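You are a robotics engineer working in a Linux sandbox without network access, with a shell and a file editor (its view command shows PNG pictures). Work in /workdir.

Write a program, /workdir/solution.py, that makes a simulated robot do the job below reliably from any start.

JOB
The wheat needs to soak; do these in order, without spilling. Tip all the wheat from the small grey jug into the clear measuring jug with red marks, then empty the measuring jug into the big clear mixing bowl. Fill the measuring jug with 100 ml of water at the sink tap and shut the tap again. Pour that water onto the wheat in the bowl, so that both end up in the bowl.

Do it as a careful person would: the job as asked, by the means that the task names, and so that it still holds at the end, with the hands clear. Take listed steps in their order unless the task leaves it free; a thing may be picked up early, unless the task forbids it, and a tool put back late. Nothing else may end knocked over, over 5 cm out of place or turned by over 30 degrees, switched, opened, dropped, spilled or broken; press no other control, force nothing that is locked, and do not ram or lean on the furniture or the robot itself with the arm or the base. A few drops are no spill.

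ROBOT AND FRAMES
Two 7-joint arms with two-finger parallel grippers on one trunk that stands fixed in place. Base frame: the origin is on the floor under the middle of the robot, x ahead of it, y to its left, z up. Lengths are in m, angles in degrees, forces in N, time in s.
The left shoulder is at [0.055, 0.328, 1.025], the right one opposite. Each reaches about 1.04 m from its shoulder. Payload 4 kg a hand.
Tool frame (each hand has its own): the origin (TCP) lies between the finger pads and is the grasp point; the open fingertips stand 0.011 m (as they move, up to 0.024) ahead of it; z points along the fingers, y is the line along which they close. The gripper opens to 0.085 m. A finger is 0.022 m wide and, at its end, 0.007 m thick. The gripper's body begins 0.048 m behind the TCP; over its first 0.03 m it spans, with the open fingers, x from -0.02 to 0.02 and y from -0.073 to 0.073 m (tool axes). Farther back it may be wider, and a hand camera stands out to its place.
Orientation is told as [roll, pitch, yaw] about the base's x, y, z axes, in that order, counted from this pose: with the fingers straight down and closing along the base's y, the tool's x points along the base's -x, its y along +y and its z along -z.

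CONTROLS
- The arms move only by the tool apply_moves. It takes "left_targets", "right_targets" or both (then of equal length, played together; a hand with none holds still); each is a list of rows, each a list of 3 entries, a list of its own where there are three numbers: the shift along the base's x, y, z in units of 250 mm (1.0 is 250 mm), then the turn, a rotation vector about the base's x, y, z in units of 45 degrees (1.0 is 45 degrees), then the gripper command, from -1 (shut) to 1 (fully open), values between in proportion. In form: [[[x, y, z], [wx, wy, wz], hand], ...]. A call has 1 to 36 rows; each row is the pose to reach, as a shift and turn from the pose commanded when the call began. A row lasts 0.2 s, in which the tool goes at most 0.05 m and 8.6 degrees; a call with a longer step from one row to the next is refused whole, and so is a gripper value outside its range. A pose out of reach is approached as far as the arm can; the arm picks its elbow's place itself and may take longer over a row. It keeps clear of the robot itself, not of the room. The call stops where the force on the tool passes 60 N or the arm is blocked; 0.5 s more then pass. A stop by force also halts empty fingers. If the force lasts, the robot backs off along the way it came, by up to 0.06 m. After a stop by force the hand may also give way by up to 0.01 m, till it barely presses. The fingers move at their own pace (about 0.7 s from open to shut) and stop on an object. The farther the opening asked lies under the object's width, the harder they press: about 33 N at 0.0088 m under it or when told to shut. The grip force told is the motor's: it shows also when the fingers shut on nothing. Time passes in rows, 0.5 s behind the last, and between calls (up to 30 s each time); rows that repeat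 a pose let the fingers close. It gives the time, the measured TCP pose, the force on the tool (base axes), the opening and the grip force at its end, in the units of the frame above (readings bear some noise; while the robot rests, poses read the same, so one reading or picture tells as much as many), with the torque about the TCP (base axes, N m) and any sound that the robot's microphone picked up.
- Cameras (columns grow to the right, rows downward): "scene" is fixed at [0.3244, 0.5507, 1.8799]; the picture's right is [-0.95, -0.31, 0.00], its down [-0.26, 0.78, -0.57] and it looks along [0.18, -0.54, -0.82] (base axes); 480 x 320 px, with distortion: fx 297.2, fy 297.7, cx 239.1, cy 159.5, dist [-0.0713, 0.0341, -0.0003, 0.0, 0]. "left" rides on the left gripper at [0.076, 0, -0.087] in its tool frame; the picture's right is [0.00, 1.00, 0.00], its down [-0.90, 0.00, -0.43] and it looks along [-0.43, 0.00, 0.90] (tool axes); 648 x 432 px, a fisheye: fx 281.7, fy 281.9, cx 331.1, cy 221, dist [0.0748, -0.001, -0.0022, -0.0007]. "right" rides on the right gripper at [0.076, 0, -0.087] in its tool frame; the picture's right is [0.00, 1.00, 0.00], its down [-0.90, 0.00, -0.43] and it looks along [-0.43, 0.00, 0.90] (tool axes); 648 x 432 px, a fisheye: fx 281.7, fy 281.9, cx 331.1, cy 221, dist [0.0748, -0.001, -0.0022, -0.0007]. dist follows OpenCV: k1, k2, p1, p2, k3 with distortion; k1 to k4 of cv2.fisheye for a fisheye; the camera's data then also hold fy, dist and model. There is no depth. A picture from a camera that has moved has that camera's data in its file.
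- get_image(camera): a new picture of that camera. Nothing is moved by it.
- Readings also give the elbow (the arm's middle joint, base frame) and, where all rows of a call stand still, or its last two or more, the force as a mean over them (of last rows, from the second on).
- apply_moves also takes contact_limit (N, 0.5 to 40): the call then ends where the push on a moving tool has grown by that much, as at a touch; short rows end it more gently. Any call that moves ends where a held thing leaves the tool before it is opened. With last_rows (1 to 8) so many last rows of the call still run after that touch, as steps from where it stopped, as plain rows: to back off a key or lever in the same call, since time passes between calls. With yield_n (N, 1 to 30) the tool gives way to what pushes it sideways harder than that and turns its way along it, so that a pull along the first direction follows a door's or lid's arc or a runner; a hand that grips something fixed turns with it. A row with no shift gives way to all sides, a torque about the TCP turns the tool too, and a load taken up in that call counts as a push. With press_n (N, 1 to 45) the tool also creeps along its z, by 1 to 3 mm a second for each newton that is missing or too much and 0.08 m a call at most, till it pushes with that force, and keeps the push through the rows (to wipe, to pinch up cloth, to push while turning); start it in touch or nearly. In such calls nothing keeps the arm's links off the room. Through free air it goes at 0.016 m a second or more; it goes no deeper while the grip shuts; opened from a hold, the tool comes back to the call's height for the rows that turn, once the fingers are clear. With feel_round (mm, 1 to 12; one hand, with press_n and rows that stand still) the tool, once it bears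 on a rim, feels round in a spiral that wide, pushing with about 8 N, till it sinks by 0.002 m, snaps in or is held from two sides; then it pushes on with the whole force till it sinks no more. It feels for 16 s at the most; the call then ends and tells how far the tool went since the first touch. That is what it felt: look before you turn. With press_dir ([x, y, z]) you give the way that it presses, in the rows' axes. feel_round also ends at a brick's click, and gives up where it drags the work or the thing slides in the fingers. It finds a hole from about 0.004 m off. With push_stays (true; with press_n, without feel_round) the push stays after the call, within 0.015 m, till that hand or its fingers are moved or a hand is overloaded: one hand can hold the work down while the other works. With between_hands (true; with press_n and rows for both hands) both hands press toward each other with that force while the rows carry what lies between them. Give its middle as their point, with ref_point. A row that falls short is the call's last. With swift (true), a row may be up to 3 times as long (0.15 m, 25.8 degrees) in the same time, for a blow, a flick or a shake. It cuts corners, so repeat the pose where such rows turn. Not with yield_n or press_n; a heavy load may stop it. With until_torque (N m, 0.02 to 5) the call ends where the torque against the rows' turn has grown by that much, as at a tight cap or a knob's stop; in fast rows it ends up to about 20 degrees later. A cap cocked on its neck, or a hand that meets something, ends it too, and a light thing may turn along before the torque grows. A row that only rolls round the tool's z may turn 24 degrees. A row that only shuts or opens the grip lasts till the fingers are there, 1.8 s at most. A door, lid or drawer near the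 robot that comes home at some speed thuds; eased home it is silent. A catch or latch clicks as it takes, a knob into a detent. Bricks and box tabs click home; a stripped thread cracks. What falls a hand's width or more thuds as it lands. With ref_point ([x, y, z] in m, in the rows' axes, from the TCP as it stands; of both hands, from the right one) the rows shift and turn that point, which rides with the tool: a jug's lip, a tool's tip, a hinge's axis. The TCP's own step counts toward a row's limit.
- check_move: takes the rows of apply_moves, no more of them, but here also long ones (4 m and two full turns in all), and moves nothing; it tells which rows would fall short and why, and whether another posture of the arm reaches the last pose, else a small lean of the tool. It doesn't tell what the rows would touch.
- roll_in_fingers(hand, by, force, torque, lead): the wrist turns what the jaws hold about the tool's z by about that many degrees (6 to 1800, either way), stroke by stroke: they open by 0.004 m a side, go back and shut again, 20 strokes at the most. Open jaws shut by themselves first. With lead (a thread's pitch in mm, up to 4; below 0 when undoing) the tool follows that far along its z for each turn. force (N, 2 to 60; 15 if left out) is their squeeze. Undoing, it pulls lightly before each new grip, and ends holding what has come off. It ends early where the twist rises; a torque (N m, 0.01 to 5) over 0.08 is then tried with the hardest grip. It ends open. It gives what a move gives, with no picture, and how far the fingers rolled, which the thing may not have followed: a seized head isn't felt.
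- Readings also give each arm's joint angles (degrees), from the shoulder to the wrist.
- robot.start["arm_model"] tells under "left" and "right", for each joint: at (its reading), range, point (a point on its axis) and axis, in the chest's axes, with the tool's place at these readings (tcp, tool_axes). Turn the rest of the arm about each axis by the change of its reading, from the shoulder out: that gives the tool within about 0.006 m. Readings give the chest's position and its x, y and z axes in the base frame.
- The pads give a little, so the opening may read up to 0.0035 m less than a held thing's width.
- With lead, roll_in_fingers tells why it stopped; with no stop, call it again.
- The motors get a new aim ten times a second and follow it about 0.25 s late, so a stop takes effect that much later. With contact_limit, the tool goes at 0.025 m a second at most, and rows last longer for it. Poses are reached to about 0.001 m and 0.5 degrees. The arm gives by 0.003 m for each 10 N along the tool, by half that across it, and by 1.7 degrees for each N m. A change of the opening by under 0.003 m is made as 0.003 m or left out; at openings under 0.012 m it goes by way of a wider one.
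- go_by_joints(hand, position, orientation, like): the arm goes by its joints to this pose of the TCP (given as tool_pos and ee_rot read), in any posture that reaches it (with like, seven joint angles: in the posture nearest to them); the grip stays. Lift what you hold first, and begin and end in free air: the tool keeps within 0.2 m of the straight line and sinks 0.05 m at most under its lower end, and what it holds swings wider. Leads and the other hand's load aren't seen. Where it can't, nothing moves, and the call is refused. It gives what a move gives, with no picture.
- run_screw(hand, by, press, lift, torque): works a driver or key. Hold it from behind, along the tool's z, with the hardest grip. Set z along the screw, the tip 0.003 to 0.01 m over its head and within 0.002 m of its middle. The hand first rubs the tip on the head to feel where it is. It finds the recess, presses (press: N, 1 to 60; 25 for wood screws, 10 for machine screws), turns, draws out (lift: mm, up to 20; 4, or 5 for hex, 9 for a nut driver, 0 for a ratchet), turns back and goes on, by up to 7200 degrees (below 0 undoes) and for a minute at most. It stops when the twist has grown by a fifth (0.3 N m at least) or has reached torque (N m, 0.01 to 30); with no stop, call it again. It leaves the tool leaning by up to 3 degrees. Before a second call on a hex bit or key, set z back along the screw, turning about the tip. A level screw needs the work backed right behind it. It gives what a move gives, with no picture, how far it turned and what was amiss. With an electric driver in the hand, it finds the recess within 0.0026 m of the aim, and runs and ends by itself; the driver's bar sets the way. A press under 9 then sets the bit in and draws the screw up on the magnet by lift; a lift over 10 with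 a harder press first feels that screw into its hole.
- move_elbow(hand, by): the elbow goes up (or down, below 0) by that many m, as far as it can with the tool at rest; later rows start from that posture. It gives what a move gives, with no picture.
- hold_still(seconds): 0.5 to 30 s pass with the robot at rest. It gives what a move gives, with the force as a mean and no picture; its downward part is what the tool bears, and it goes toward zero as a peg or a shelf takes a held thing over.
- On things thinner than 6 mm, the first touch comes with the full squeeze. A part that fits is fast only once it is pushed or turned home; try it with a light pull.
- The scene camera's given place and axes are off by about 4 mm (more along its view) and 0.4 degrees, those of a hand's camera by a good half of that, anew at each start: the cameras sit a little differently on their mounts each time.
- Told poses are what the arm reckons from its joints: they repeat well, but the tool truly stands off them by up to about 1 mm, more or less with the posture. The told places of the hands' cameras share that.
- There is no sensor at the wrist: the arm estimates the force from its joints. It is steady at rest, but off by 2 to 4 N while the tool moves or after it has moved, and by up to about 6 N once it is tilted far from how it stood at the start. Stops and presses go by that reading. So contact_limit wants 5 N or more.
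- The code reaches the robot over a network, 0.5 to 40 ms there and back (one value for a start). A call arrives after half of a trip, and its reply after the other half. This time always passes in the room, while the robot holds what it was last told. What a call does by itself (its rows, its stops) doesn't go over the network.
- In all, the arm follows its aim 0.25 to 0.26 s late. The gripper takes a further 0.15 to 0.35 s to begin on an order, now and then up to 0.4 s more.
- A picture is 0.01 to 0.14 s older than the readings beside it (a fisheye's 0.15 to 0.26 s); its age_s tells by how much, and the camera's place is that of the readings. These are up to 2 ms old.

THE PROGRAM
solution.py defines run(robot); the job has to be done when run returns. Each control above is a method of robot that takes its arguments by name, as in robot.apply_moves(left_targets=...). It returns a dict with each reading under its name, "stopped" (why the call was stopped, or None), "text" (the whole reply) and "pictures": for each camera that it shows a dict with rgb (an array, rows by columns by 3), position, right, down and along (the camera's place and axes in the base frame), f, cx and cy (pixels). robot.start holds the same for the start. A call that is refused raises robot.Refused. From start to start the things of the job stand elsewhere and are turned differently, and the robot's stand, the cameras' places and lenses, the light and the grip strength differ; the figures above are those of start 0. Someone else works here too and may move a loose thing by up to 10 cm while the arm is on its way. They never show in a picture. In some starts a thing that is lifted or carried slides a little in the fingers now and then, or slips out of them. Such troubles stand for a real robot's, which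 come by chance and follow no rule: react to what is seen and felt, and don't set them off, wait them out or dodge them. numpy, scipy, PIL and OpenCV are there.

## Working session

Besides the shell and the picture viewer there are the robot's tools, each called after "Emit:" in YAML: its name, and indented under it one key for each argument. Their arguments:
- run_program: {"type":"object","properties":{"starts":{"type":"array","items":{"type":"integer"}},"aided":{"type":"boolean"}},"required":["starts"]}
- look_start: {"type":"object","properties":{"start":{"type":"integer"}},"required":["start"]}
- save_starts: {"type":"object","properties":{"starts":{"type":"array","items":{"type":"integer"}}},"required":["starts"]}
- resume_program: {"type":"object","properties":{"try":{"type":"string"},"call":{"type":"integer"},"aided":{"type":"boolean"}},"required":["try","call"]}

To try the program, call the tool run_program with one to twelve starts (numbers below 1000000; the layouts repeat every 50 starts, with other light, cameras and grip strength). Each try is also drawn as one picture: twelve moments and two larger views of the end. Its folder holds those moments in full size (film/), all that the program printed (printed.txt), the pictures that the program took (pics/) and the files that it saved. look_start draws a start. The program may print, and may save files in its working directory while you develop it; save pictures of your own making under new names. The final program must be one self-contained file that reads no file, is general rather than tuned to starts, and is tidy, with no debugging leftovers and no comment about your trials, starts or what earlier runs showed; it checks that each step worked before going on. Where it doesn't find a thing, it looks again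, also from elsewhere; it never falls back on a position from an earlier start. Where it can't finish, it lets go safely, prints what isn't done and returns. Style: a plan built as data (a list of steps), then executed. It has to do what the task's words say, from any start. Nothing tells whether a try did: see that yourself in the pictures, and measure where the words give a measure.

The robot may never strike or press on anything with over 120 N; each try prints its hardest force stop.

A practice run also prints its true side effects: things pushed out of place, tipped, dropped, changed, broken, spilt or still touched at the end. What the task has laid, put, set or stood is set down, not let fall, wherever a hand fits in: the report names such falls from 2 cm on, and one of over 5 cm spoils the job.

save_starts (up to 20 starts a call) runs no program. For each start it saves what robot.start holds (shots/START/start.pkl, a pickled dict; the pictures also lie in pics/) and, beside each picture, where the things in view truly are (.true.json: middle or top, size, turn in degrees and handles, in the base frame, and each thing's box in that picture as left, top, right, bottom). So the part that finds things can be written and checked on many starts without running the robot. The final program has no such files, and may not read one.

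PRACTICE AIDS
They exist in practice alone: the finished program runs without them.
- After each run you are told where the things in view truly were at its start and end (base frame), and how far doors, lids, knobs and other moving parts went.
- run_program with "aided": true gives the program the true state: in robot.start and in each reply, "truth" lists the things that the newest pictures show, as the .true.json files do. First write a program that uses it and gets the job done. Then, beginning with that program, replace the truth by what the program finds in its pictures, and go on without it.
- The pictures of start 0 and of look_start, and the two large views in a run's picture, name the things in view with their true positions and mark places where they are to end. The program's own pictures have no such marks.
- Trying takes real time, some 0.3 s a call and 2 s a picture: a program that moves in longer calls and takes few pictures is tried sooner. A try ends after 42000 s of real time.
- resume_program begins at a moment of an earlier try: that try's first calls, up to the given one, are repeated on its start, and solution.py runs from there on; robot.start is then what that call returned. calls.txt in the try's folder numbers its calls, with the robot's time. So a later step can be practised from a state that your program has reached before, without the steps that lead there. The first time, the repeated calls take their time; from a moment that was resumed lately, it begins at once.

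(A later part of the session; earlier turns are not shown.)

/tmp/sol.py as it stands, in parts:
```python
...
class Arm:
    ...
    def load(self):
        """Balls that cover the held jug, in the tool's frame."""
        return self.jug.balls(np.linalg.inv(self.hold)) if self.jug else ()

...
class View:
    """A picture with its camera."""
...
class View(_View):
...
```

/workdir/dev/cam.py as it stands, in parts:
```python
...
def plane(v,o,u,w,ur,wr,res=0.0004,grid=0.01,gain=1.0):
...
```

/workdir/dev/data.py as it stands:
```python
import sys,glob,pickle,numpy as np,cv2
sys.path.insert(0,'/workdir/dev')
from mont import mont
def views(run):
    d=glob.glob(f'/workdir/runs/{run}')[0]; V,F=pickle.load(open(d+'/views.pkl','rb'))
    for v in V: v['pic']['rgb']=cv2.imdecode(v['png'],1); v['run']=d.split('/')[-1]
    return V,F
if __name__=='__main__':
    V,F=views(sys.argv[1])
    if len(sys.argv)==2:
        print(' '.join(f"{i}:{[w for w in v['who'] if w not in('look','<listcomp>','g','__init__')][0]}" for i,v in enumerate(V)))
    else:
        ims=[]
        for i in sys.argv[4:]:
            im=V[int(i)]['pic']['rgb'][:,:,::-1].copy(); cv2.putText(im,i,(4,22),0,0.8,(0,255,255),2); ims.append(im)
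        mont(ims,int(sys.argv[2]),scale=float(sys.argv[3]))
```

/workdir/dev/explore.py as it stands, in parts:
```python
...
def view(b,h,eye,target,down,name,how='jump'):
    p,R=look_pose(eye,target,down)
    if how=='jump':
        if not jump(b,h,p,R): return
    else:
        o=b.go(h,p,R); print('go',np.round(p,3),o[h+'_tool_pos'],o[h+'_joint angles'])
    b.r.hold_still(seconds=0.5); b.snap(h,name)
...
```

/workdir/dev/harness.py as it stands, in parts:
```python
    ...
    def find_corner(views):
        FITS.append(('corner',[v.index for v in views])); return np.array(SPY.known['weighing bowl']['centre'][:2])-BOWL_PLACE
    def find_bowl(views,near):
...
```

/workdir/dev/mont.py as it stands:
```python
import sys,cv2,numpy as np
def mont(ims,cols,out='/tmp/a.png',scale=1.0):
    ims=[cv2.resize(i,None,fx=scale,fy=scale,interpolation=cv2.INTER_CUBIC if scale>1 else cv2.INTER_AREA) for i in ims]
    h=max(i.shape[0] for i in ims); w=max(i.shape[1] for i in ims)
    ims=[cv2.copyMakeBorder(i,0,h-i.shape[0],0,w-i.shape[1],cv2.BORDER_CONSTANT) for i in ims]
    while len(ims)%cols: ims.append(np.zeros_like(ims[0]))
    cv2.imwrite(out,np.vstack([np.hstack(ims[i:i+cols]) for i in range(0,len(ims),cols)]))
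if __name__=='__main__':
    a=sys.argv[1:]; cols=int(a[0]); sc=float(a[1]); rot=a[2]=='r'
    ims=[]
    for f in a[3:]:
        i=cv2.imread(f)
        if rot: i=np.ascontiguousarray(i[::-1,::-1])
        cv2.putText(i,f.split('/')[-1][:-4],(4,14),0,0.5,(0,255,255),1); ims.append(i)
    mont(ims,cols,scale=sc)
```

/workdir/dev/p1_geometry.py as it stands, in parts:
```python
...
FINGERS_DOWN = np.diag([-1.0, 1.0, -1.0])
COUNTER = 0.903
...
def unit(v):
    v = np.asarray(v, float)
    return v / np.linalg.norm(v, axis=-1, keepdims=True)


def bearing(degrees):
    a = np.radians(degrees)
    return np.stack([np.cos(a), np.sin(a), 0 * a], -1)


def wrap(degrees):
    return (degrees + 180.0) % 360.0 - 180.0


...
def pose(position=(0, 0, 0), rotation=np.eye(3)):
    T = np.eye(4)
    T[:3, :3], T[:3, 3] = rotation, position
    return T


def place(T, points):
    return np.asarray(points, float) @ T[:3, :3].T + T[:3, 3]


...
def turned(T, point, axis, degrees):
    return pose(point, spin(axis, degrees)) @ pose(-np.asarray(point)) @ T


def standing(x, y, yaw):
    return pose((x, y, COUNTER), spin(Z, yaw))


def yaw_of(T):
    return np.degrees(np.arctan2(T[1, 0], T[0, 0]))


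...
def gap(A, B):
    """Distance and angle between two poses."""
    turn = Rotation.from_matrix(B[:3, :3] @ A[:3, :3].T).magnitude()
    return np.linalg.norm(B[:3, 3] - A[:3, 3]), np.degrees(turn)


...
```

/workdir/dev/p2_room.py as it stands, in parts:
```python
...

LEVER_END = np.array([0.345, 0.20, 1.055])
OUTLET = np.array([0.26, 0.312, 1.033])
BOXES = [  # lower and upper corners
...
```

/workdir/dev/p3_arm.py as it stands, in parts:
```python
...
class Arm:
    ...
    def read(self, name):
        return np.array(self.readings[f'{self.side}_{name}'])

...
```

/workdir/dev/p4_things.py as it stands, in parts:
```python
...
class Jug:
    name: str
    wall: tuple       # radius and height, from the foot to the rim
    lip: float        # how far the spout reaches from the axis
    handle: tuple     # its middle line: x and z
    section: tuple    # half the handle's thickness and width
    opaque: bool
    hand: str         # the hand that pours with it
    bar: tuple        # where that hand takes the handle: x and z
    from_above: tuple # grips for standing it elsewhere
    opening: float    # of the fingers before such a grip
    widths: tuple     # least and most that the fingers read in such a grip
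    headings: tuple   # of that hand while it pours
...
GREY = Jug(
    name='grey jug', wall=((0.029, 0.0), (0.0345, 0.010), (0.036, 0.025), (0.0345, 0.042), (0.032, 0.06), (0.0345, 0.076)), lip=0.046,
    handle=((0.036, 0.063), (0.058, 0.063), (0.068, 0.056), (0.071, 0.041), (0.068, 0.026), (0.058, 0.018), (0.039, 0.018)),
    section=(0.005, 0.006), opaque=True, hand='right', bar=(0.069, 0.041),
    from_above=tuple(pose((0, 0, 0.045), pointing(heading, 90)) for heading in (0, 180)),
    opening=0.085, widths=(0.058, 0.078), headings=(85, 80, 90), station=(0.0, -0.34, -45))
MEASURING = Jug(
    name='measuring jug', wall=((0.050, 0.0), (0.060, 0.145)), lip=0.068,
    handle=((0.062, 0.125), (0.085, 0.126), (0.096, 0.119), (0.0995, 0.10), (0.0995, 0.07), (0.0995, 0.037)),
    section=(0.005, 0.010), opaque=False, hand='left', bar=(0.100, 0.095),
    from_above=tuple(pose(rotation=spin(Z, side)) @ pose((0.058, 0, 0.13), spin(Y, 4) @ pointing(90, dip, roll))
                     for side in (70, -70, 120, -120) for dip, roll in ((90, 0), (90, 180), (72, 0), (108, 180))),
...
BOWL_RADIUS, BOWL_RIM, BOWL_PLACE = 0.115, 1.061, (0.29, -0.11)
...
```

View /tmp/a.png

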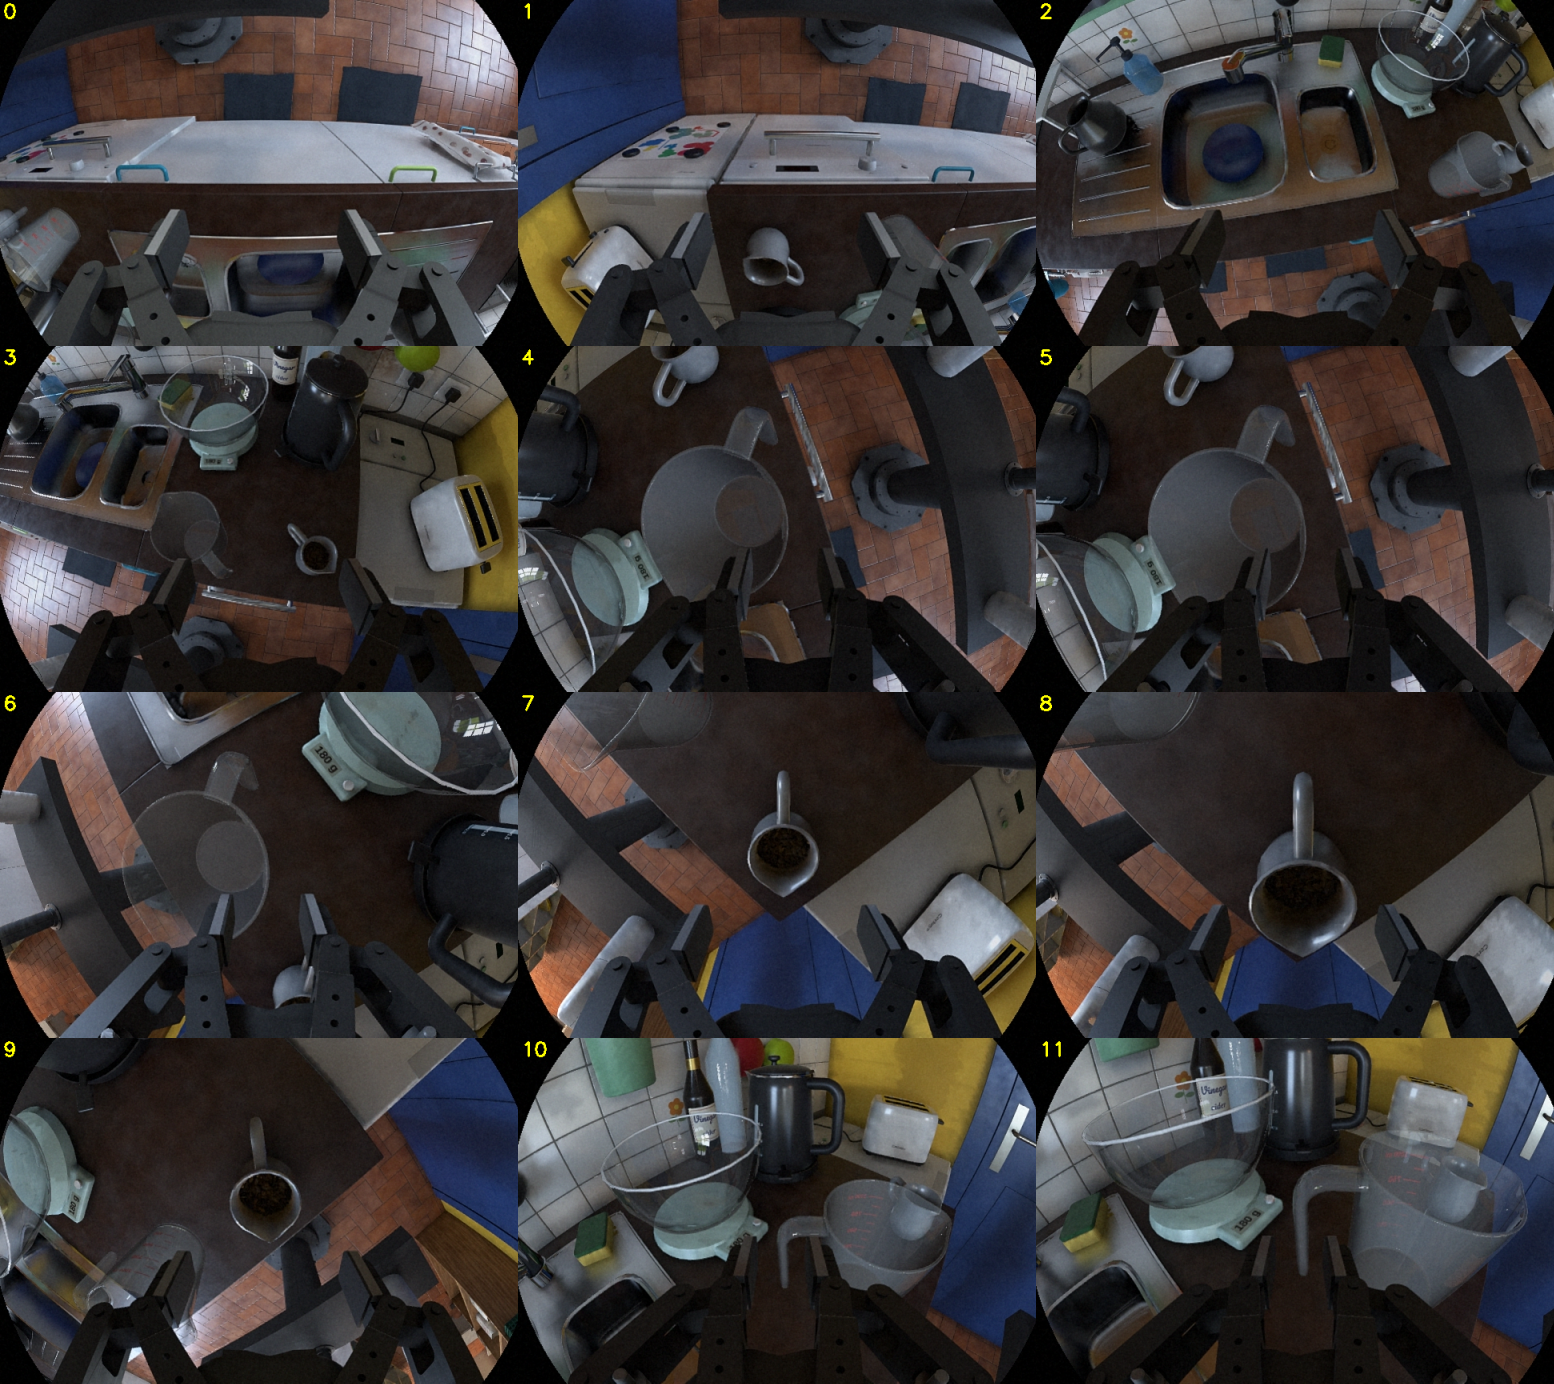

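```bash
cd /workdir; cat > /tmp/k.py <<'E'
import sys; sys.path.insert(0,'/workdir/dev')
from data import *; from cam import View,plane
acc=[]
for r in ('014_start30','014_start0','014_start6','014_start19','014_start1','014_start25'):
    V,F=views(r); b=[t for v in V for t in v['truth'] or [] if t['name']=='weighing bowl'][0]; c=np.array(b['centre'][:2])-(0.29,-0.11)
    ims=[plane(View(V[i]['pic']),[c[0],c[1],0.904],[0,-1,0],[1,0,0],yr,(-0.14,0.5),res=0.001,grid=0.7).astype(float) for i,yr in ((2,(-0.9,-0.0)),(3,(-0.0,0.55)))]
    acc.append(np.hstack(ims))
im=np.clip(np.mean(acc,0)*1.6,0,255).astype(np.uint8)
for y in np.arange(-0.5,0.9,0.05):
    for x in np.arange(-0.1,0.5,0.05):
        p=(int(round((0.9-y)/0.001)),int(round((0.5-x)/0.001))); cv2.circle(im,p,1,(0,255,0),-1)
        if round(y*20)%4==0 and round(x*20)%4==0: cv2.putText(im,f'{x:.1f},{y:.1f}',p,0,0.35,(0,255,255),1)
cv2.imwrite('/tmp/a.png',im)
E
python /tmp/k.py; python - <<'E'
import pickle
s=pickle.load(open('/workdir/shots/6/start.pkl','rb'))
for k,p in s['pictures'].items(): print(k,{a:(b if a!='rgb' else (b.shape,b.dtype)) for a,b in p.items()})
E
```

```text
scene {'position': array([ 0.4904, -0.6196,  1.8483]), 'right': array([ 0.9774, -0.2116,  0.    ]), 'down': array([-0.1696, -0.7832, -0.5983]), 'along': array([ 0.1266,  0.5847, -0.8013]), 'f': 297.1, 'cx': 239.1, 'cy': 159.5, 'fy': 297.6, 'dist': array([-0.0713,  0.0341, -0.0003,  0.    ,  0.    ]), 'model': 'radial', 'age_s': 0.071, 'rgb': ((320, 480, 3), dtype('uint8'))}
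right {'position': array([ 0.298 , -0.3352,  1.2158]), 'right': array([-0.0014,  1.    ,  0.0013]), 'down': array([9.026e-01, 7.000e-04, 4.306e-01]), 'along': array([ 0.4306,  0.0017, -0.9026]), 'f': 281.7, 'cx': 331.1, 'cy': 221.0, 'fy': 281.9, 'dist': array([ 0.0748, -0.001 , -0.0022, -0.0007]), 'model': 'fisheye', 'age_s': 0.188, 'rgb': ((432, 648, 3), dtype('uint8'))}
left {'position': array([0.2971, 0.3353, 1.2167]), 'right': array([-1.e-03,  1.e+00,  1.e-04]), 'down': array([9.028e-01, 9.000e-04, 4.299e-01]), 'along': array([ 4.299e-01,  5.000e-04, -9.028e-01]), 'f': 281.7, 'cx': 331.1, 'cy': 221.0, 'fy': 281.9, 'dist': array([ 0.0748, -0.001 , -0.0022, -0.0007]), 'model': 'fisheye', 'age_s': 0.232, 'rgb': ((432, 648, 3), dtype('uint8'))}
```

View /tmp/a.png

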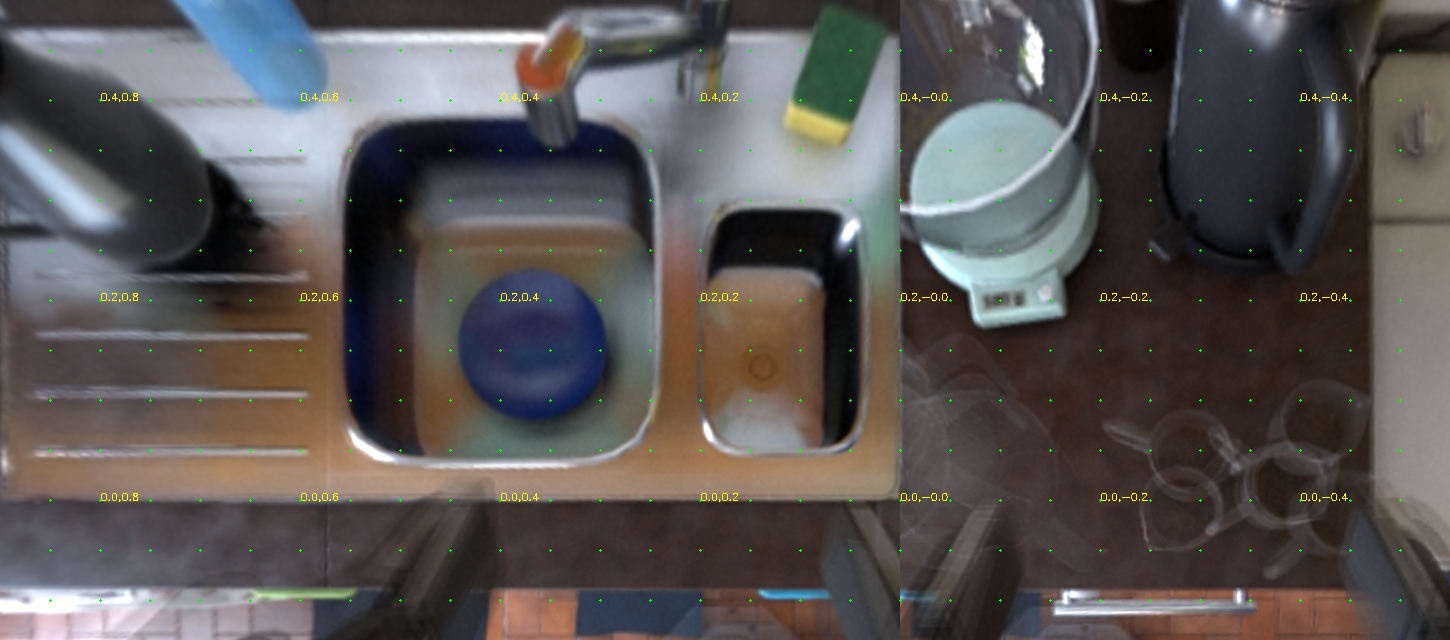

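```bash
cd /workdir; cat > dev/p5_vision.py <<'E'


# ---------------------------------------------------------------- seeing
# A thing is found where the edges of its model, drawn into the pictures, run along edges there.

BLURS = (0.0, 1.5, 3.5)  # pixels; from a close fit to a wide search
FINGER_PARTS = [  # x to either side, y outward from the pad and z, in the tool's frame
    (0.013, (-0.002, 0.010), (-0.020, 0.026)), (0.016, (-0.002, 0.024), (-0.045, -0.012))]


class View:
    """A picture with its camera, and how strongly edges run in each direction in it."""

    def __init__(self, picture, tool=None, opening=None):
        self.rgb, self.eye = picture['rgb'], np.array(picture['position'])
        self.axes = np.array([picture['right'], picture['down'], picture['along']])
        self.focus, self.middle = np.array([picture['f'], picture['fy']]), np.array([picture['cx'], picture['cy']])
        self.bend, self.fisheye = picture['dist'], picture['model'] == 'fisheye'
        self.free = self.unhidden(tool, opening)
        image = cv2.GaussianBlur(np.log(self.rgb.astype(np.float32) + 15), (0, 0), 0.9)
        gx, gy = cv2.Scharr(image, -1, 1, 0), cv2.Scharr(image, -1, 0, 1)
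        tensor = np.stack([(gy * gy - gx * gx).sum(2), (-2 * gx * gy).sum(2), (gx * gx + gy * gy).sum(2)], 2)
        tensor = cv2.GaussianBlur(tensor, (0, 0), 0.7)
        grain = np.percentile(tensor[..., 2][self.free > 0], 25)
        field = np.dstack([tensor[..., :2] / (tensor[..., 2:] + 6 * grain), np.ones_like(self.free)]) * self.free[..., None]
        self.fields = [cv2.GaussianBlur(field, (0, 0), blur) if blur else field for blur in BLURS]

    def project(self, points):
        q = (points - self.eye) @ self.axes.T
        r, k = np.hypot(q[..., 0], q[..., 1]) + 1e-9, self.bend
        t = np.arctan2(r, q[..., 2]) if self.fisheye else r / np.maximum(q[..., 2], 1e-3)
        t = np.minimum(t, 1.7)
        return q[..., :2] * (t * (1 + t * t * (k[0] + t * t * (k[1] + t * t * k[2] * self.fisheye))) / r)[..., None] * self.focus + self.middle

    def unhidden(self, tool, opening):
        """Pixels that show the room, not the hand or the lens's dark border."""
        free = np.zeros(self.rgb.shape[:2], np.float32)
        cv2.circle(free, np.round(self.middle).astype(int).tolist(), 345, 1, -1)
        if tool is None:
            return free
        parts = [[(x, side * (opening / 2 + y), z) for x in (-half, half) for y in ys for z in zs]
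                 for half, ys, zs in FINGER_PARTS for side in (-1, 1)]
        parts += [[(x, side * y, z) for x in (-0.02, 0.02) for y, z in
                   ((opening / 2, -0.03), (opening / 2 + 0.024, -0.02), (0.066, -0.075), (0.0, -0.075))] for side in (-1, 1)]
        for part in parts:
            corners = np.array(part)
            edges = np.linspace(corners[:, None], corners[None], 5).reshape(-1, 3)
            cv2.fillConvexPoly(free, cv2.convexHull(self.project(place(tool, edges)).astype(np.int32)), 0)
        return free

    def sample(self, image, pixels):
        flat = pixels.astype(np.float32).reshape(-1, pixels.shape[-2], 2)
        parts = [cv2.remap(image, part, None, cv2.INTER_LINEAR) for part in np.array_split(flat, len(flat) // 30000 + 1)]
        return np.concatenate(parts).reshape(*pixels.shape[:-1], -1)

    def support(self, points, tangents, blur):
        """For each point, how well an edge runs along its tangent (-1 to 1), and whether it is in sight."""
        pixels = self.project(points)
        u, v = np.moveaxis(self.project(points + 0.001 * tangents) - pixels, -1, 0)
        field = self.sample(self.fields[blur], pixels)
        return (field[..., 0] * (u * u - v * v) + field[..., 1] * 2 * u * v) / (u * u + v * v + 1e-9), field[..., 2]


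def grid(*spans):
    return np.stack(np.meshgrid(*spans, indexing='ij'), -1).reshape(-1, len(spans))


def around(reach, step):
    return np.arange(-round(reach / step), round(reach / step) + 1) * step


def peaks(guesses, scores, apart, count):
    """The best guesses that lie apart from each other."""
    found, scores = [], scores.copy()
    for _ in range(count):
        found.append(guesses[scores.argmax()])
        scores[(np.abs(guesses - found[-1]) < apart).all(1)] = -np.inf
    return found


def climb(score, guess, steps):
    """Refine a guess on ever finer grids; gives it with its score."""
    for blur, shrink in ((1, 1.0), (1, 0.5), (0, 0.4), (0, 0.2)):
        guesses = guess + grid(*[around(2 * step, step) for step in steps]) * shrink
        scores = score(guesses, blur)
        guess = guesses[scores.argmax()]
    return guess, scores.max()


def find_outline(views, points, tangents, near, reach):
    """Where a flat outline lies, within a reach of a place; gives that and its mean support."""
    def score(guesses, blur):
        moved = points + np.pad(guesses, ((0, 0), (0, 1)))[:, None]
        return sum(view.support(moved, tangents, blur)[0].mean(1) for view in views)

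    guesses = near + grid(around(reach, 0.008), around(reach, 0.008))
    best = max((climb(score, guess, (0.003, 0.003)) for guess in peaks(guesses, score(guesses, 2), 0.02, 4)), key=lambda fit: fit[1])[0]
    support, sight = np.sum([view.support((points + np.append(best, 0))[None], tangents, 0) for view in views], (0, 2, 3))
    return best, support / max(sight, 0.3 * len(points))


def find_corner(views, near, reach):
    """The corner of the sink's top, from the edges of the counter and the basins."""
    lines = [np.linspace((*a, COUNTER), (*b, COUNTER), int(np.linalg.norm(np.subtract(a, b)) / 0.025)) for a, b in KITCHEN_EDGES]
    tangents = np.vstack([unit(np.gradient(line, axis=0)) for line in lines])
    corner, quality = find_outline(views, np.vstack(lines), tangents, near, reach)
    return corner if quality > 0.35 else None


def find_bowl(views, near):
    angles = np.arange(0, 360, 5.0)
    middle, quality = find_outline(views, (BOWL_RADIUS - 0.002) * bearing(angles) + BOWL_RIM * Z, bearing(angles + 90), near, 0.12)
    return middle if quality > 0.35 else None


def outline(jug, eyes, whole=True):
    """The edges of a jug as seen from some places in its frame: points, tangents and weights.

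    Without whole, only those that stay the same however it is turned.
    """
    radii, heights = np.array(jug.wall).T
    parts = []

    def add(points, tangents, weight, shown=1.0):
        points = np.broadcast_to(points, (len(eyes), *points.shape[-2:]))
        parts.append((points, np.broadcast_to(tangents, points.shape), np.broadcast_to(shown * weight / points.shape[1], points.shape[:2])))

    angles = np.arange(0, 360, 5.0 if whole else 12.0)
    spout = (jug.lip - radii[-1]) * np.clip(1 - np.abs(angles - 180) / jug.spout, 0, 1) ** 1.5 * whole
    rim = (radii[-1] - 0.0005 + spout)[:, None] * bearing(angles) + jug.height * Z
    add(rim, unit(np.roll(rim, -1, 0) - np.roll(rim, 1, 0)), 3.0)

    angles = np.arange(0, 360, 15.0)
    facing = (unit(eyes[:, :2]) @ bearing(angles)[:, :2].T > 0) * (eyes[:, 2:] < 1.5 * np.hypot(eyes[:, :1], eyes[:, 1:2]))
    add(radii[0] * bearing(angles) + 0.002 * Z, bearing(angles + 90), 1.0, facing if jug.opaque else 1.0)

    z = np.linspace(0.003, jug.height - 0.003, 12)
    r = np.interp(z, heights, radii)
    slope = np.gradient(r, z)
    cosine = (r + slope * (eyes[:, 2:] - z)) / np.hypot(eyes[:, :1], eyes[:, 1:2])
    for side in (-1, 1):
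        angles = np.degrees(np.arctan2(eyes[:, 1:2], eyes[:, :1]) + side * np.arccos(np.clip(cosine, -1, 1)))
        points = r[:, None] * bearing(angles) + z[:, None] * Z
        add(points, unit(np.cross(bearing(angles) - slope[:, None] * Z, points - eyes[:, None])), 0.75, np.abs(cosine) < 1)

    if whole:
        knots = np.array([(x, 0, z) for x, z in jug.handle])
        line = np.vstack([np.linspace(a, b, 3, endpoint=False) for a, b in zip(knots, knots[1:])])
        along = unit(np.gradient(line, axis=0))
        across = unit(np.cross(along, line - eyes[:, None]) + 1e-9)
        reach = np.hypot(jug.section[0] * np.hypot(across[..., 0], across[..., 2]), jug.section[1] * across[..., 1])
        for side in (-1, 1):
            points = line + side * reach[..., None] * across
            add(points, along, 1.5, ~behind(jug, points, eyes) if jug.opaque else 1.0)
    return [np.concatenate(part, 1) for part in zip(*parts)]


def behind(jug, points, eyes):
    """Whether a jug's body lies between points and the eye."""
    way = points[..., None, :] + unit(eyes[:, None] - points)[..., None, :] * np.arange(0.01, 0.13, 0.01)[:, None]
    return ((np.hypot(way[..., 0], way[..., 1]) < jug.radius - 0.002) & (way[..., 2] < jug.height)).any(-1)


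def agreement(jug, view, guesses, blur, whole=True):
    """For guesses of x, y and yaw: the support of a jug's edges in a view, and how much of them is in sight."""
    origins = np.column_stack([guesses[:, :2], np.full(len(guesses), COUNTER)])
    axes = np.stack([bearing(guesses[:, 2]), bearing(guesses[:, 2] + 90), np.tile(Z, (len(guesses), 1))], 1)
    points, tangents, weights = outline(jug, (axes @ (view.eye - origins)[..., None])[..., 0], whole)
    support, sight = view.support(points @ axes + origins[:, None], tangents @ axes, blur)
    return (support * weights).sum(1), (sight * weights).sum(1)


def fit_jug(jug, views, xs, ys):
    """The best standing pose of a jug on a patch of the counter, and how well each view bears it out."""
    def score(guesses, blur, whole=True):
        return sum(agreement(jug, view, guesses, blur, whole)[0] for view in views)

    spots, fits = grid(xs, ys, [0.0]), []
    for spot in peaks(spots, score(spots, 2, False), (0.015, 0.015, 1), 4):
        spots = spot + grid(around(0.006, 0.002), around(0.006, 0.002), [0.0])
        turns = spots[score(spots, 1, False).argmax()] + grid([0.0], [0.0], np.arange(-180, 180, 3.0))
        fits += [climb(score, guess, (0.002, 0.002, 2.0)) for guess in peaks(turns, score(turns, 1), (1, 1, 20), 2)]
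    best = max(fits, key=lambda fit: fit[1])[0]
    measures = np.array([agreement(jug, view, best[None], 0) for view in views])[..., 0]
    return standing(*best), measures[:, 0] / np.maximum(measures[:, 1], 4.0)


def find_jug(jug, views, corner):
    found, quality = fit_jug(jug, views, corner[0] + np.arange(-0.10, 0.24, 0.006), corner[1] + np.arange(-0.56, 0.14, 0.006))
    return found if quality.max() > 0.4 else None


def confirm_jug(jug, views, near):
    """A jug's pose, if the newest view shows it close to where it was expected."""
    found, quality = fit_jug(jug, views, near[0, 3] + around(0.024, 0.004), near[1, 3] + around(0.024, 0.004))
    distance, turn = gap(found, near)
    return found if quality[-1] > 0.4 and distance < 0.025 and turn < 20 else None
E
python - <<'E'
import re
p='/workdir/dev/p2_room.py'; s=open(p).read()
s=s.replace("LEVER_END = np.array([0.345, 0.20, 1.055])\n","""KITCHEN_EDGES = [  # the ends of straight edges at the height of the counter
    ((-0.088, -0.46), (-0.088, 0.80)), ((-0.08, -0.471), (0.40, -0.471)),                # counter
    ((0.0, 0.01), (0.0, 0.85)), ((0.01, 0.0), (0.22, 0.0)), ((0.47, 0.10), (0.47, 0.58)),  # the sink's top
    ((0.033, 0.29), (0.033, 0.51)), ((0.38, 0.29), (0.38, 0.51)),                        # big basin
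    ((0.08, 0.24), (0.33, 0.24)), ((0.08, 0.558), (0.33, 0.558)),
    ((0.045, 0.07), (0.045, 0.16)), ((0.292, 0.07), (0.292, 0.16)),                      # small basin
    ((0.08, 0.037), (0.26, 0.037)), ((0.08, 0.198), (0.26, 0.198))]
LEVER_END, LEVER_PIVOT = np.array([0.345, 0.20, 1.055]), np.array([0.43, 0.20, 1.03])
""")
open(p,'w').write(s)
p='/workdir/dev/p4_things.py'; s=open(p).read()
s=s.replace("    handle: tuple     # its middle","    spout: float      # half the angle that the spout takes of the rim\n    handle: tuple     # its middle")
s=s.replace("lip=0.046,\n","lip=0.046, spout=40,\n").replace("lip=0.068,\n","lip=0.068, spout=25,\n")
open(p,'w').write(s)
E
cat > dev/sol.py <<'E'
import sys,glob; sys.path.insert(0,'/workdir/dev')
src=''.join(open(f).read() for f in sorted(glob.glob('/workdir/dev/p[1-9]_*.py')))
exec(compile(src,'sol','exec'))
from data import views,mont
NAMES={'grey jug':('wheat cup',0.0155),'measuring jug':('measuring jug',0.0185)}
JUGS={'grey jug':GREY,'measuring jug':MEASURING}
def truth(v,jug):
    n,o=NAMES[jug.name]; t=[t for t in v['truth'] or [] if t['name']==n]
    if not t: return None
    t=t[0]; c=np.array(t['centre'])-o*bearing(t['yaw']); return standing(c[0],c[1],t['yaw'])
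def mk(v):
    if 'view' not in v: v['view']=View(v['pic'],v['tool'],v['opening'])
    return v['view']
def draw(view,jug=None,T=None,crop=None,gain=1.8,mask=True):
    im=np.clip(view.rgb[:,:,::-1]*gain,0,255).astype(np.uint8).copy()
    if mask: im[view.free==0]=im[view.free==0]//2+np.array([40,0,0],np.uint8)
    if jug is None: return im
    P,t,w=outline(jug,place(np.linalg.inv(T),view.eye)[None]); P=place(T,P[0])[w[0]>0]; uv=view.project(P)
    if crop:
        lo,hi=uv.min(0),uv.max(0); c=(lo+hi)/2; s=crop/(1.2*(hi-lo).max())
        M=np.array([[s,0,crop/2-s*c[0]],[0,s,crop/2-s*c[1]]]); im=cv2.warpAffine(im,M,(crop,crop),flags=cv2.INTER_CUBIC); uv=uv*s+M[:,2]
    for p in uv: cv2.circle(im,np.round(p).astype(int).tolist(),1,(0,255,0),-1)
    return im
E
cat > /tmp/t.py <<'E'
import sys; sys.path.insert(0,'/workdir/dev')
from sol import *
import time
V,F=views('014_start19'); ims=[]
for f in F:
    if f[0]=='confirm' and len(ims)<12:
        jug=JUGS[f[2]]; v=V[f[1][-1]]; t0=time.time(); T,q=fit_jug(jug,[mk(v)],f[3][0,3]+around(0.024,0.004),f[3][1,3]+around(0.024,0.004)); T0=truth(v,jug)
        print(f[1],jug.name,np.round((T-T0)[:2,3]*1000,1),round(wrap(yaw_of(T)-yaw_of(T0)),1),q.round(2),round(time.time()-t0,1)); ims.append(draw(mk(v),jug,T,390))
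mont(ims,4)
E
OMP_NUM_THREADS=1 python /tmp/t.py
```

```text
[4] grey jug [-0.6 -4. ] 0.0 [0.91] 0.3
[4, 5] grey jug [ 0.8 -3.6] 0.4 [0.85] 0.2
[6] grey jug [-4.   1.6] -0.2 [0.89] 0.2
[7] measuring jug [ 1.6 -1. ] 1.4 [0.8] 0.2
[7, 8] measuring jug [ 1.6 -1. ] 1.2 [0.85] 0.2
[9] measuring jug [-2.1  2.5] 1.8 [0.67] 0.2
[10] measuring jug [ 4.8 -3. ] -5.4 [0.77] 0.2
[10, 11] measuring jug [ 4.  -1.2] -10.4 [0.66] 0.2
[12] grey jug [-3.2  7.4] 1.4 [0.64] 0.2
[12, 13] grey jug [-0.2  7. ] 2.0 [0.52] 0.2
[16] grey jug [-3.6  7.7] 1.8 [0.71] 0.2
[29] measuring jug [ 4.7 -2.7] -6.0 [0.75] 0.2
```

View /tmp/a.png

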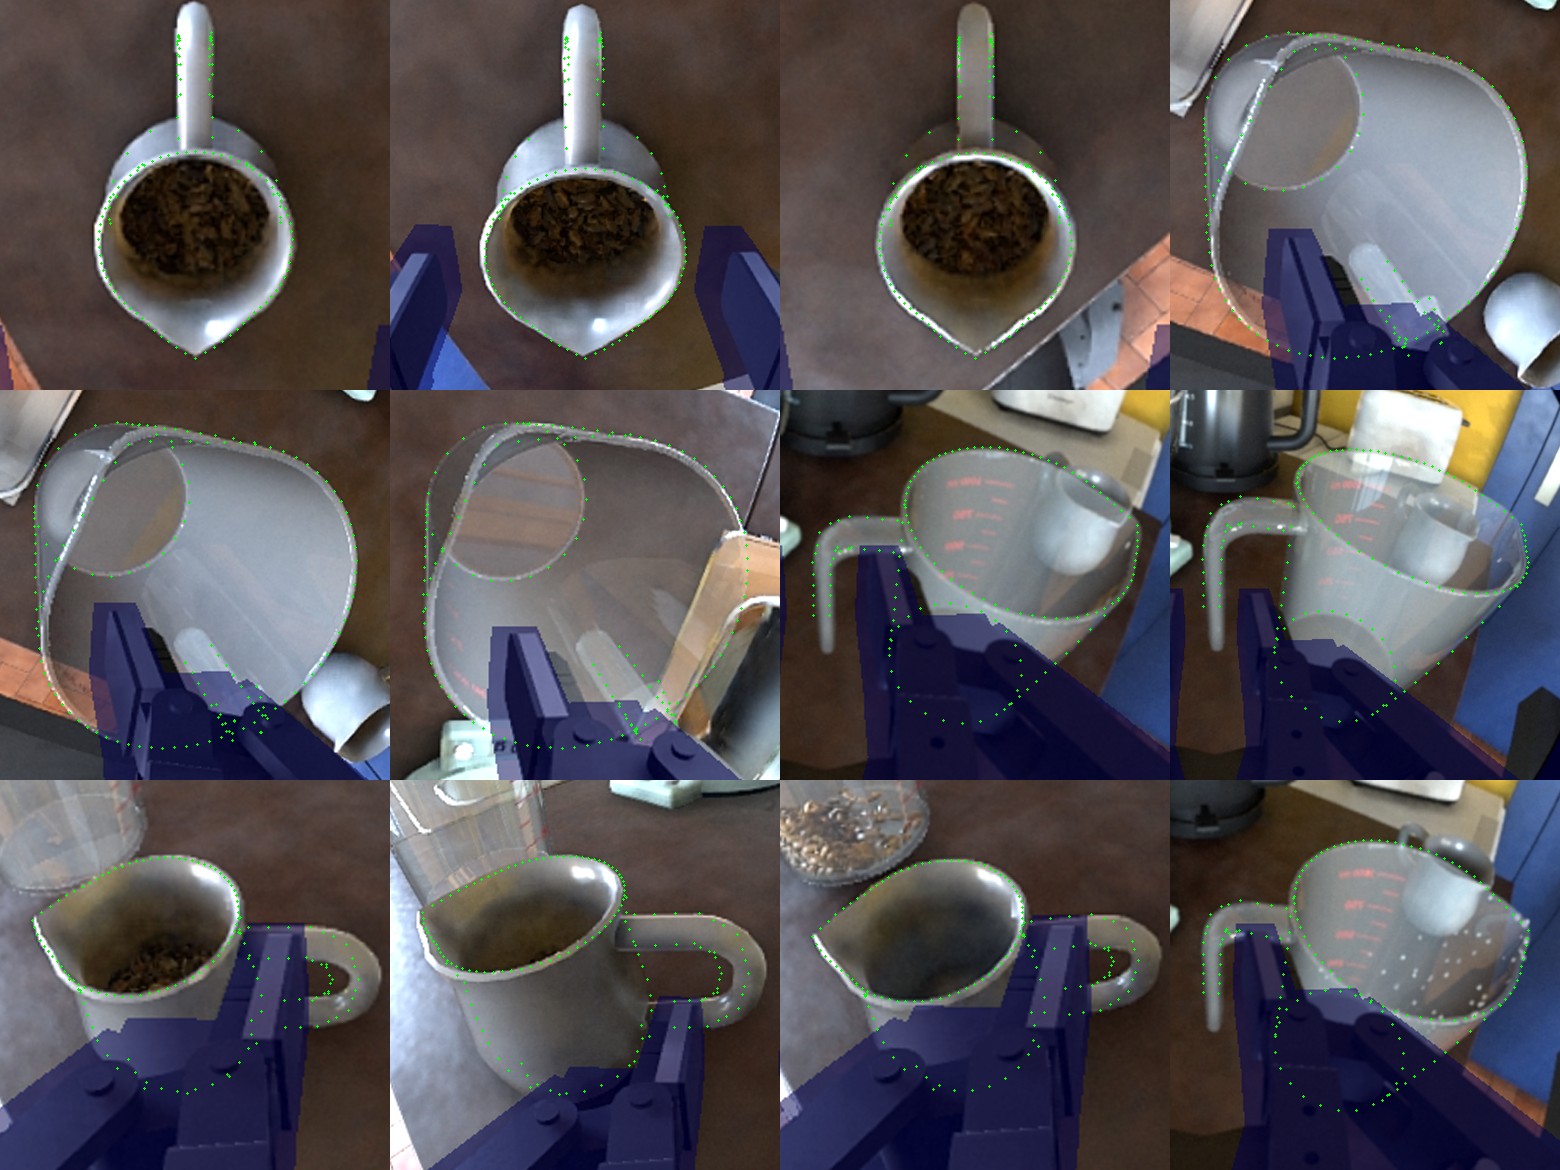

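```bash
cd /workdir
cat > /tmp/f.py <<'E'
import sys; sys.path.insert(0,'/workdir/dev')
from sol import *
import pickle
from cam import View as CV,plane
acc=[];E=[]
for n in range(50):
    s=pickle.load(open(f'/workdir/shots/{n}/start.pkl','rb'))
    for side in ('left','right'):
        R=Rotation.from_euler('xyz',s[side+'_ee_rot'],degrees=True).as_matrix()@FINGERS_DOWN; T=pose(s[side+'_tool_pos'],R)
        p=s['pictures'][side]; E.append(place(np.linalg.inv(T),p['position']))
        acc.append(plane(CV(p),place(T,[0.011,0,0]),R[:,1],R[:,2],(-0.08,0.08),(-0.07,0.045),res=0.0002,grid=0.7,gain=1.7))
print(np.mean(E,0),np.std(E,0))
m=np.mean(acc,0).astype(np.uint8); ims=[m,acc[12],acc[39],acc[60]]
for im in ims:
  for y in np.arange(-0.08,0.08,0.01):
    for z in np.arange(-0.07,0.045,0.01): cv2.circle(im,(int(round((y+0.08)/0.0002)),int(round((0.045-z)/0.0002))),2 if abs(z)<1e-6 else 1,(0,255,0),-1)
mont(ims,2)
E
OMP_NUM_THREADS=1 python /tmp/f.py
```

```text
[ 7.56668224e-02 -1.20157782e-05 -8.68896345e-02] [0.00035179 0.00030947 0.00037328]
```

View /tmp/a.png

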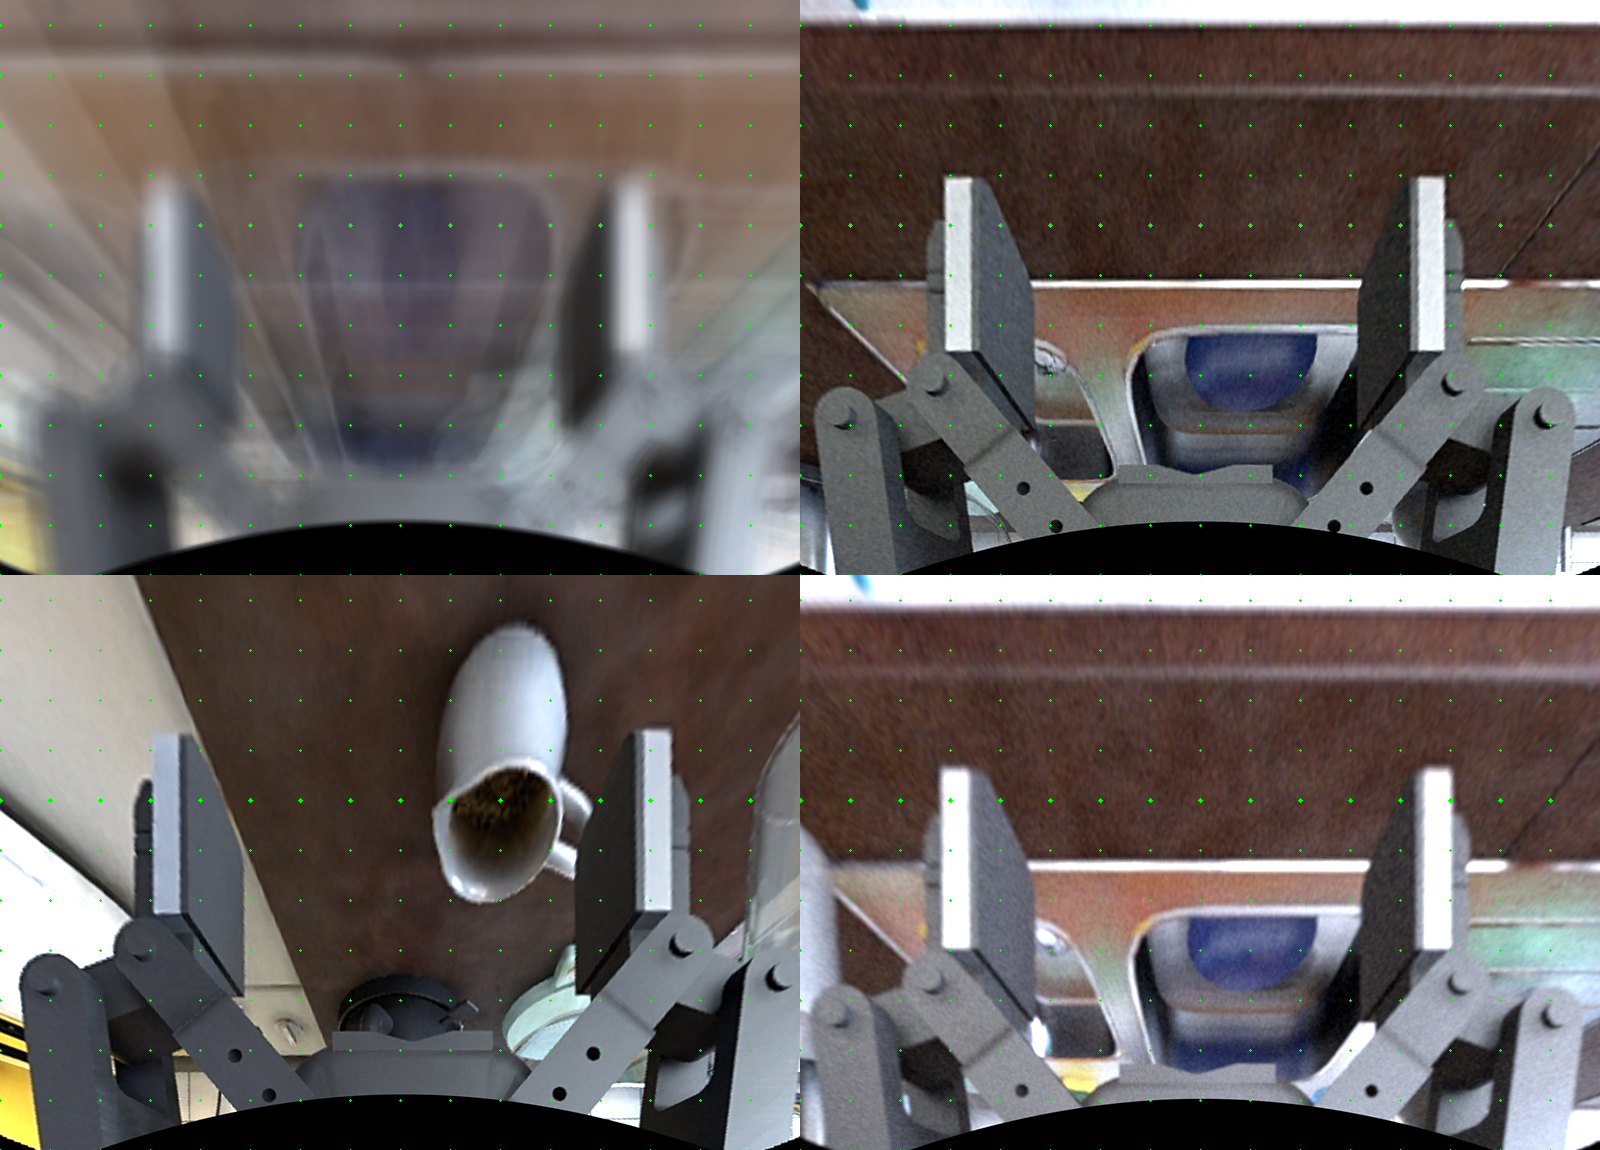

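```bash
cd /workdir; cat > /tmp/f2.py <<'E'
import sys; sys.path.insert(0,'/workdir/dev')
from sol import *
import pickle
from cam import View as CV,plane
EYE=np.array([0.0757,0,-0.0869])
def px(u,v,x):
    p=np.array([0.011,(u-800)*0.0002-0.08+0.001,0.045-v*0.0002]); return EYE+(p-EYE)*(x-EYE[0])/(p[0]-EYE[0])
SEG=np.array([(px(1445,185,.011),px(1445,345,.011)),(px(1418,185,.011),px(1418,345,.011)),(px(1420,176,.011),px(1443,176,.011)),(px(1420,350,.011),px(1443,350,.011)),
 (px(1358,300,-.011),px(1358,410,-.011)),(px(1392,192,.004),px(1363,275,-.009)),
 (px(1430,370,.019),px(1305,520,.019)),(px(1476,400,.019),px(1408,480,.019)),(px(1573,425,.0135),px(1565,560,.0135)),(px(1514,430,.0135),px(1499,560,.0135)),(px(1235,466,.015),px(1270,466,.015))])
V=[]
for n in range(50):
    s=pickle.load(open(f'/workdir/shots/{n}/start.pkl','rb'))
    for side in ('left','right'):
        R=Rotation.from_euler('xyz',s[side+'_ee_rot'],degrees=True).as_matrix()@FINGERS_DOWN; T=pose(s[side+'_tool_pos'],R)
        v=View(s['pictures'][side]); v.T=T; v.pic=s['pictures'][side]; V.append(v)
def model(S):
    S=np.concatenate([S,S*(1,-1,1)]); P=np.linspace(S[:,0],S[:,1],7).reshape(-1,3); t=np.tile(unit(S[:,1]-S[:,0]),(7,1)); return P,t
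def fit(v,S):
    P,t=model(S)
    def score(g,b): return v.support(place(v.T,P-g[:,None]),t@v.T[:3,:3].T,b)[0].mean(1)
    G=grid(*[around(0.008,0.001)]*3); return climb(score,G[score(G,2).argmax()],(0.0006,)*3)
for it in range(3):
    fits=[fit(v,SEG) for v in V]; O=np.array([f[0] for f in fits]); q=np.array([f[1] for f in fits])
    print('mean',O.mean(0).round(4),'std',O.std(0).round(4),'max',np.abs(O).max(0).round(4),'q',np.percentile(q,[0,5,50,95]).round(2))
    SEG=SEG-O.mean(0); O=O-O.mean(0)
    for i in range(len(SEG)):
        n=unit(np.cross(SEG[i,1]-SEG[i,0],X)); D=grid(around(0.001,0.0002),around(0.001,0.0002)); tot=np.zeros(len(D))
        PP=[model((SEG[i]+d[:,None]*n)[None]) for d in D]; P=np.array([p[0] for p in PP]); t=np.array([p[1] for p in PP])
        for v,o in zip(V,O): tot+=v.support(place(v.T,P-o),t@v.T[:3,:3].T,1)[0].mean(1)
        SEG[i]+=D[tot.argmax()][:,None]*n; print(i,D[tot.argmax()],round(tot.max()/100,2),end='; ')
    print()
print((SEG*1000).round(1).tolist()); np.save('/tmp/seg.npy',SEG)
acc=[]
for v,o in zip(V,O):
    c=CV(v.pic); c.eye=c.eye+v.T[:3,:3]@o; acc.append(plane(c,place(v.T,[0.011,0,0]),v.T[:3,1],v.T[:3,2],(-0.08,0.08),(-0.07,0.025),res=0.00013,grid=0.7,gain=1.7))
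m=np.mean(acc,0).astype(np.uint8)
for p in model(SEG)[0]:
    p=EYE+(p-EYE)*(0.011-EYE[0])/(p[0]-EYE[0]); cv2.circle(m,(int(round((p[1]+0.08)/0.00013)),int(round((0.025-p[2])/0.00013))),2,(0,255,0),-1)
cv2.imwrite('/tmp/a.png',m); print(np.round(O[38:40]*1000,1))
E
OMP_NUM_THREADS=1 python /tmp/f2.py
```

```text
mean [ 0.0012 -0.     -0.0002] std [0.0018 0.0017 0.0026] max [0.0052 0.005  0.0061] q [0.57 0.62 0.68 0.73]
0 [-0.0004 -0.0004] 0.78; 1 [ 0.     -0.0002] 0.83; 2 [-0.0008 -0.0006] 0.63; 3 [0.0004 0.0004] 0.67; 4 [0.     0.0002] 0.74; 5 [-0.001  0.   ] 0.69; 6 [0.0002 0.0008] 0.55; 7 [-0.001 -0.001] 0.37; 8 [-0.0008  0.001 ] 0.59; 9 [0.     0.0002] 0.7; 10 [0.0002 0.    ] 0.65; 
mean [-0.0001 -0.      0.0002] std [0.0017 0.0016 0.0024] max [0.005  0.0047 0.0059] q [0.68 0.71 0.79 0.83]
0 [0.0002 0.    ] 0.78; 1 [0.     0.0002] 0.83; 2 [0. 0.] 0.64; 3 [0. 0.] 0.67; 4 [0.     0.0002] 0.75; 5 [-0.0004  0.    ] 0.69; 6 [0.0002 0.    ] 0.59; 7 [ 0.0004 -0.0006] 0.5; 8 [0.0002 0.0004] 0.59; 9 [0.     0.0002] 0.7; 10 [-0.0002 -0.0002] 0.67; 
mean [-0.     -0.      0.0001] std [0.0017 0.0017 0.0025] max [0.0049 0.0047 0.0059] q [0.7  0.73 0.8  0.85]
0 [0. 0.] 0.78; 1 [0. 0.] 0.83; 2 [-0.0002  0.    ] 0.64; 3 [0. 0.] 0.67; 4 [0. 0.] 0.75; 5 [0.     0.0002] 0.69; 6 [0.     0.0002] 0.59; 7 [0. 0.] 0.5; 8 [0. 0.] 0.59; 9 [0.0002 0.    ] 0.7; 10 [0. 0.] 0.67; 
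[[[9.9, 50.3, 8.0], [9.9, 50.5, -24.0]], [[9.9, 44.7, 8.0], [9.9, 44.7, -24.0]], [[9.9, 45.1, 10.8], [9.9, 49.7, 10.4]], [[9.9, 45.1, -25.4], [9.9, 49.7, -25.4]], [[-12.1, 43.8, 9.4], [-12.1, 43.4, -20.0]], [[2.9, 45.1, 16.7], [-10.1, 43.9, 13.8]], [[17.9, 41.0, -35.9], [17.9, 18.6, -61.8]], [[17.9, 49.8, -41.8], [17.9, 38.6, -56.5]], [[12.4, 73.4, -41.8], [12.4, 69.8, -67.7]], [[12.4, 61.2, -42.8], [12.4, 58.1, -67.7]], [[13.9, 7.6, -50.6], [13.9, 14.1, -50.4]]]
[[-0.5 -0.5 -2.9]
 [-3.  -2.3 -0.8]]
```

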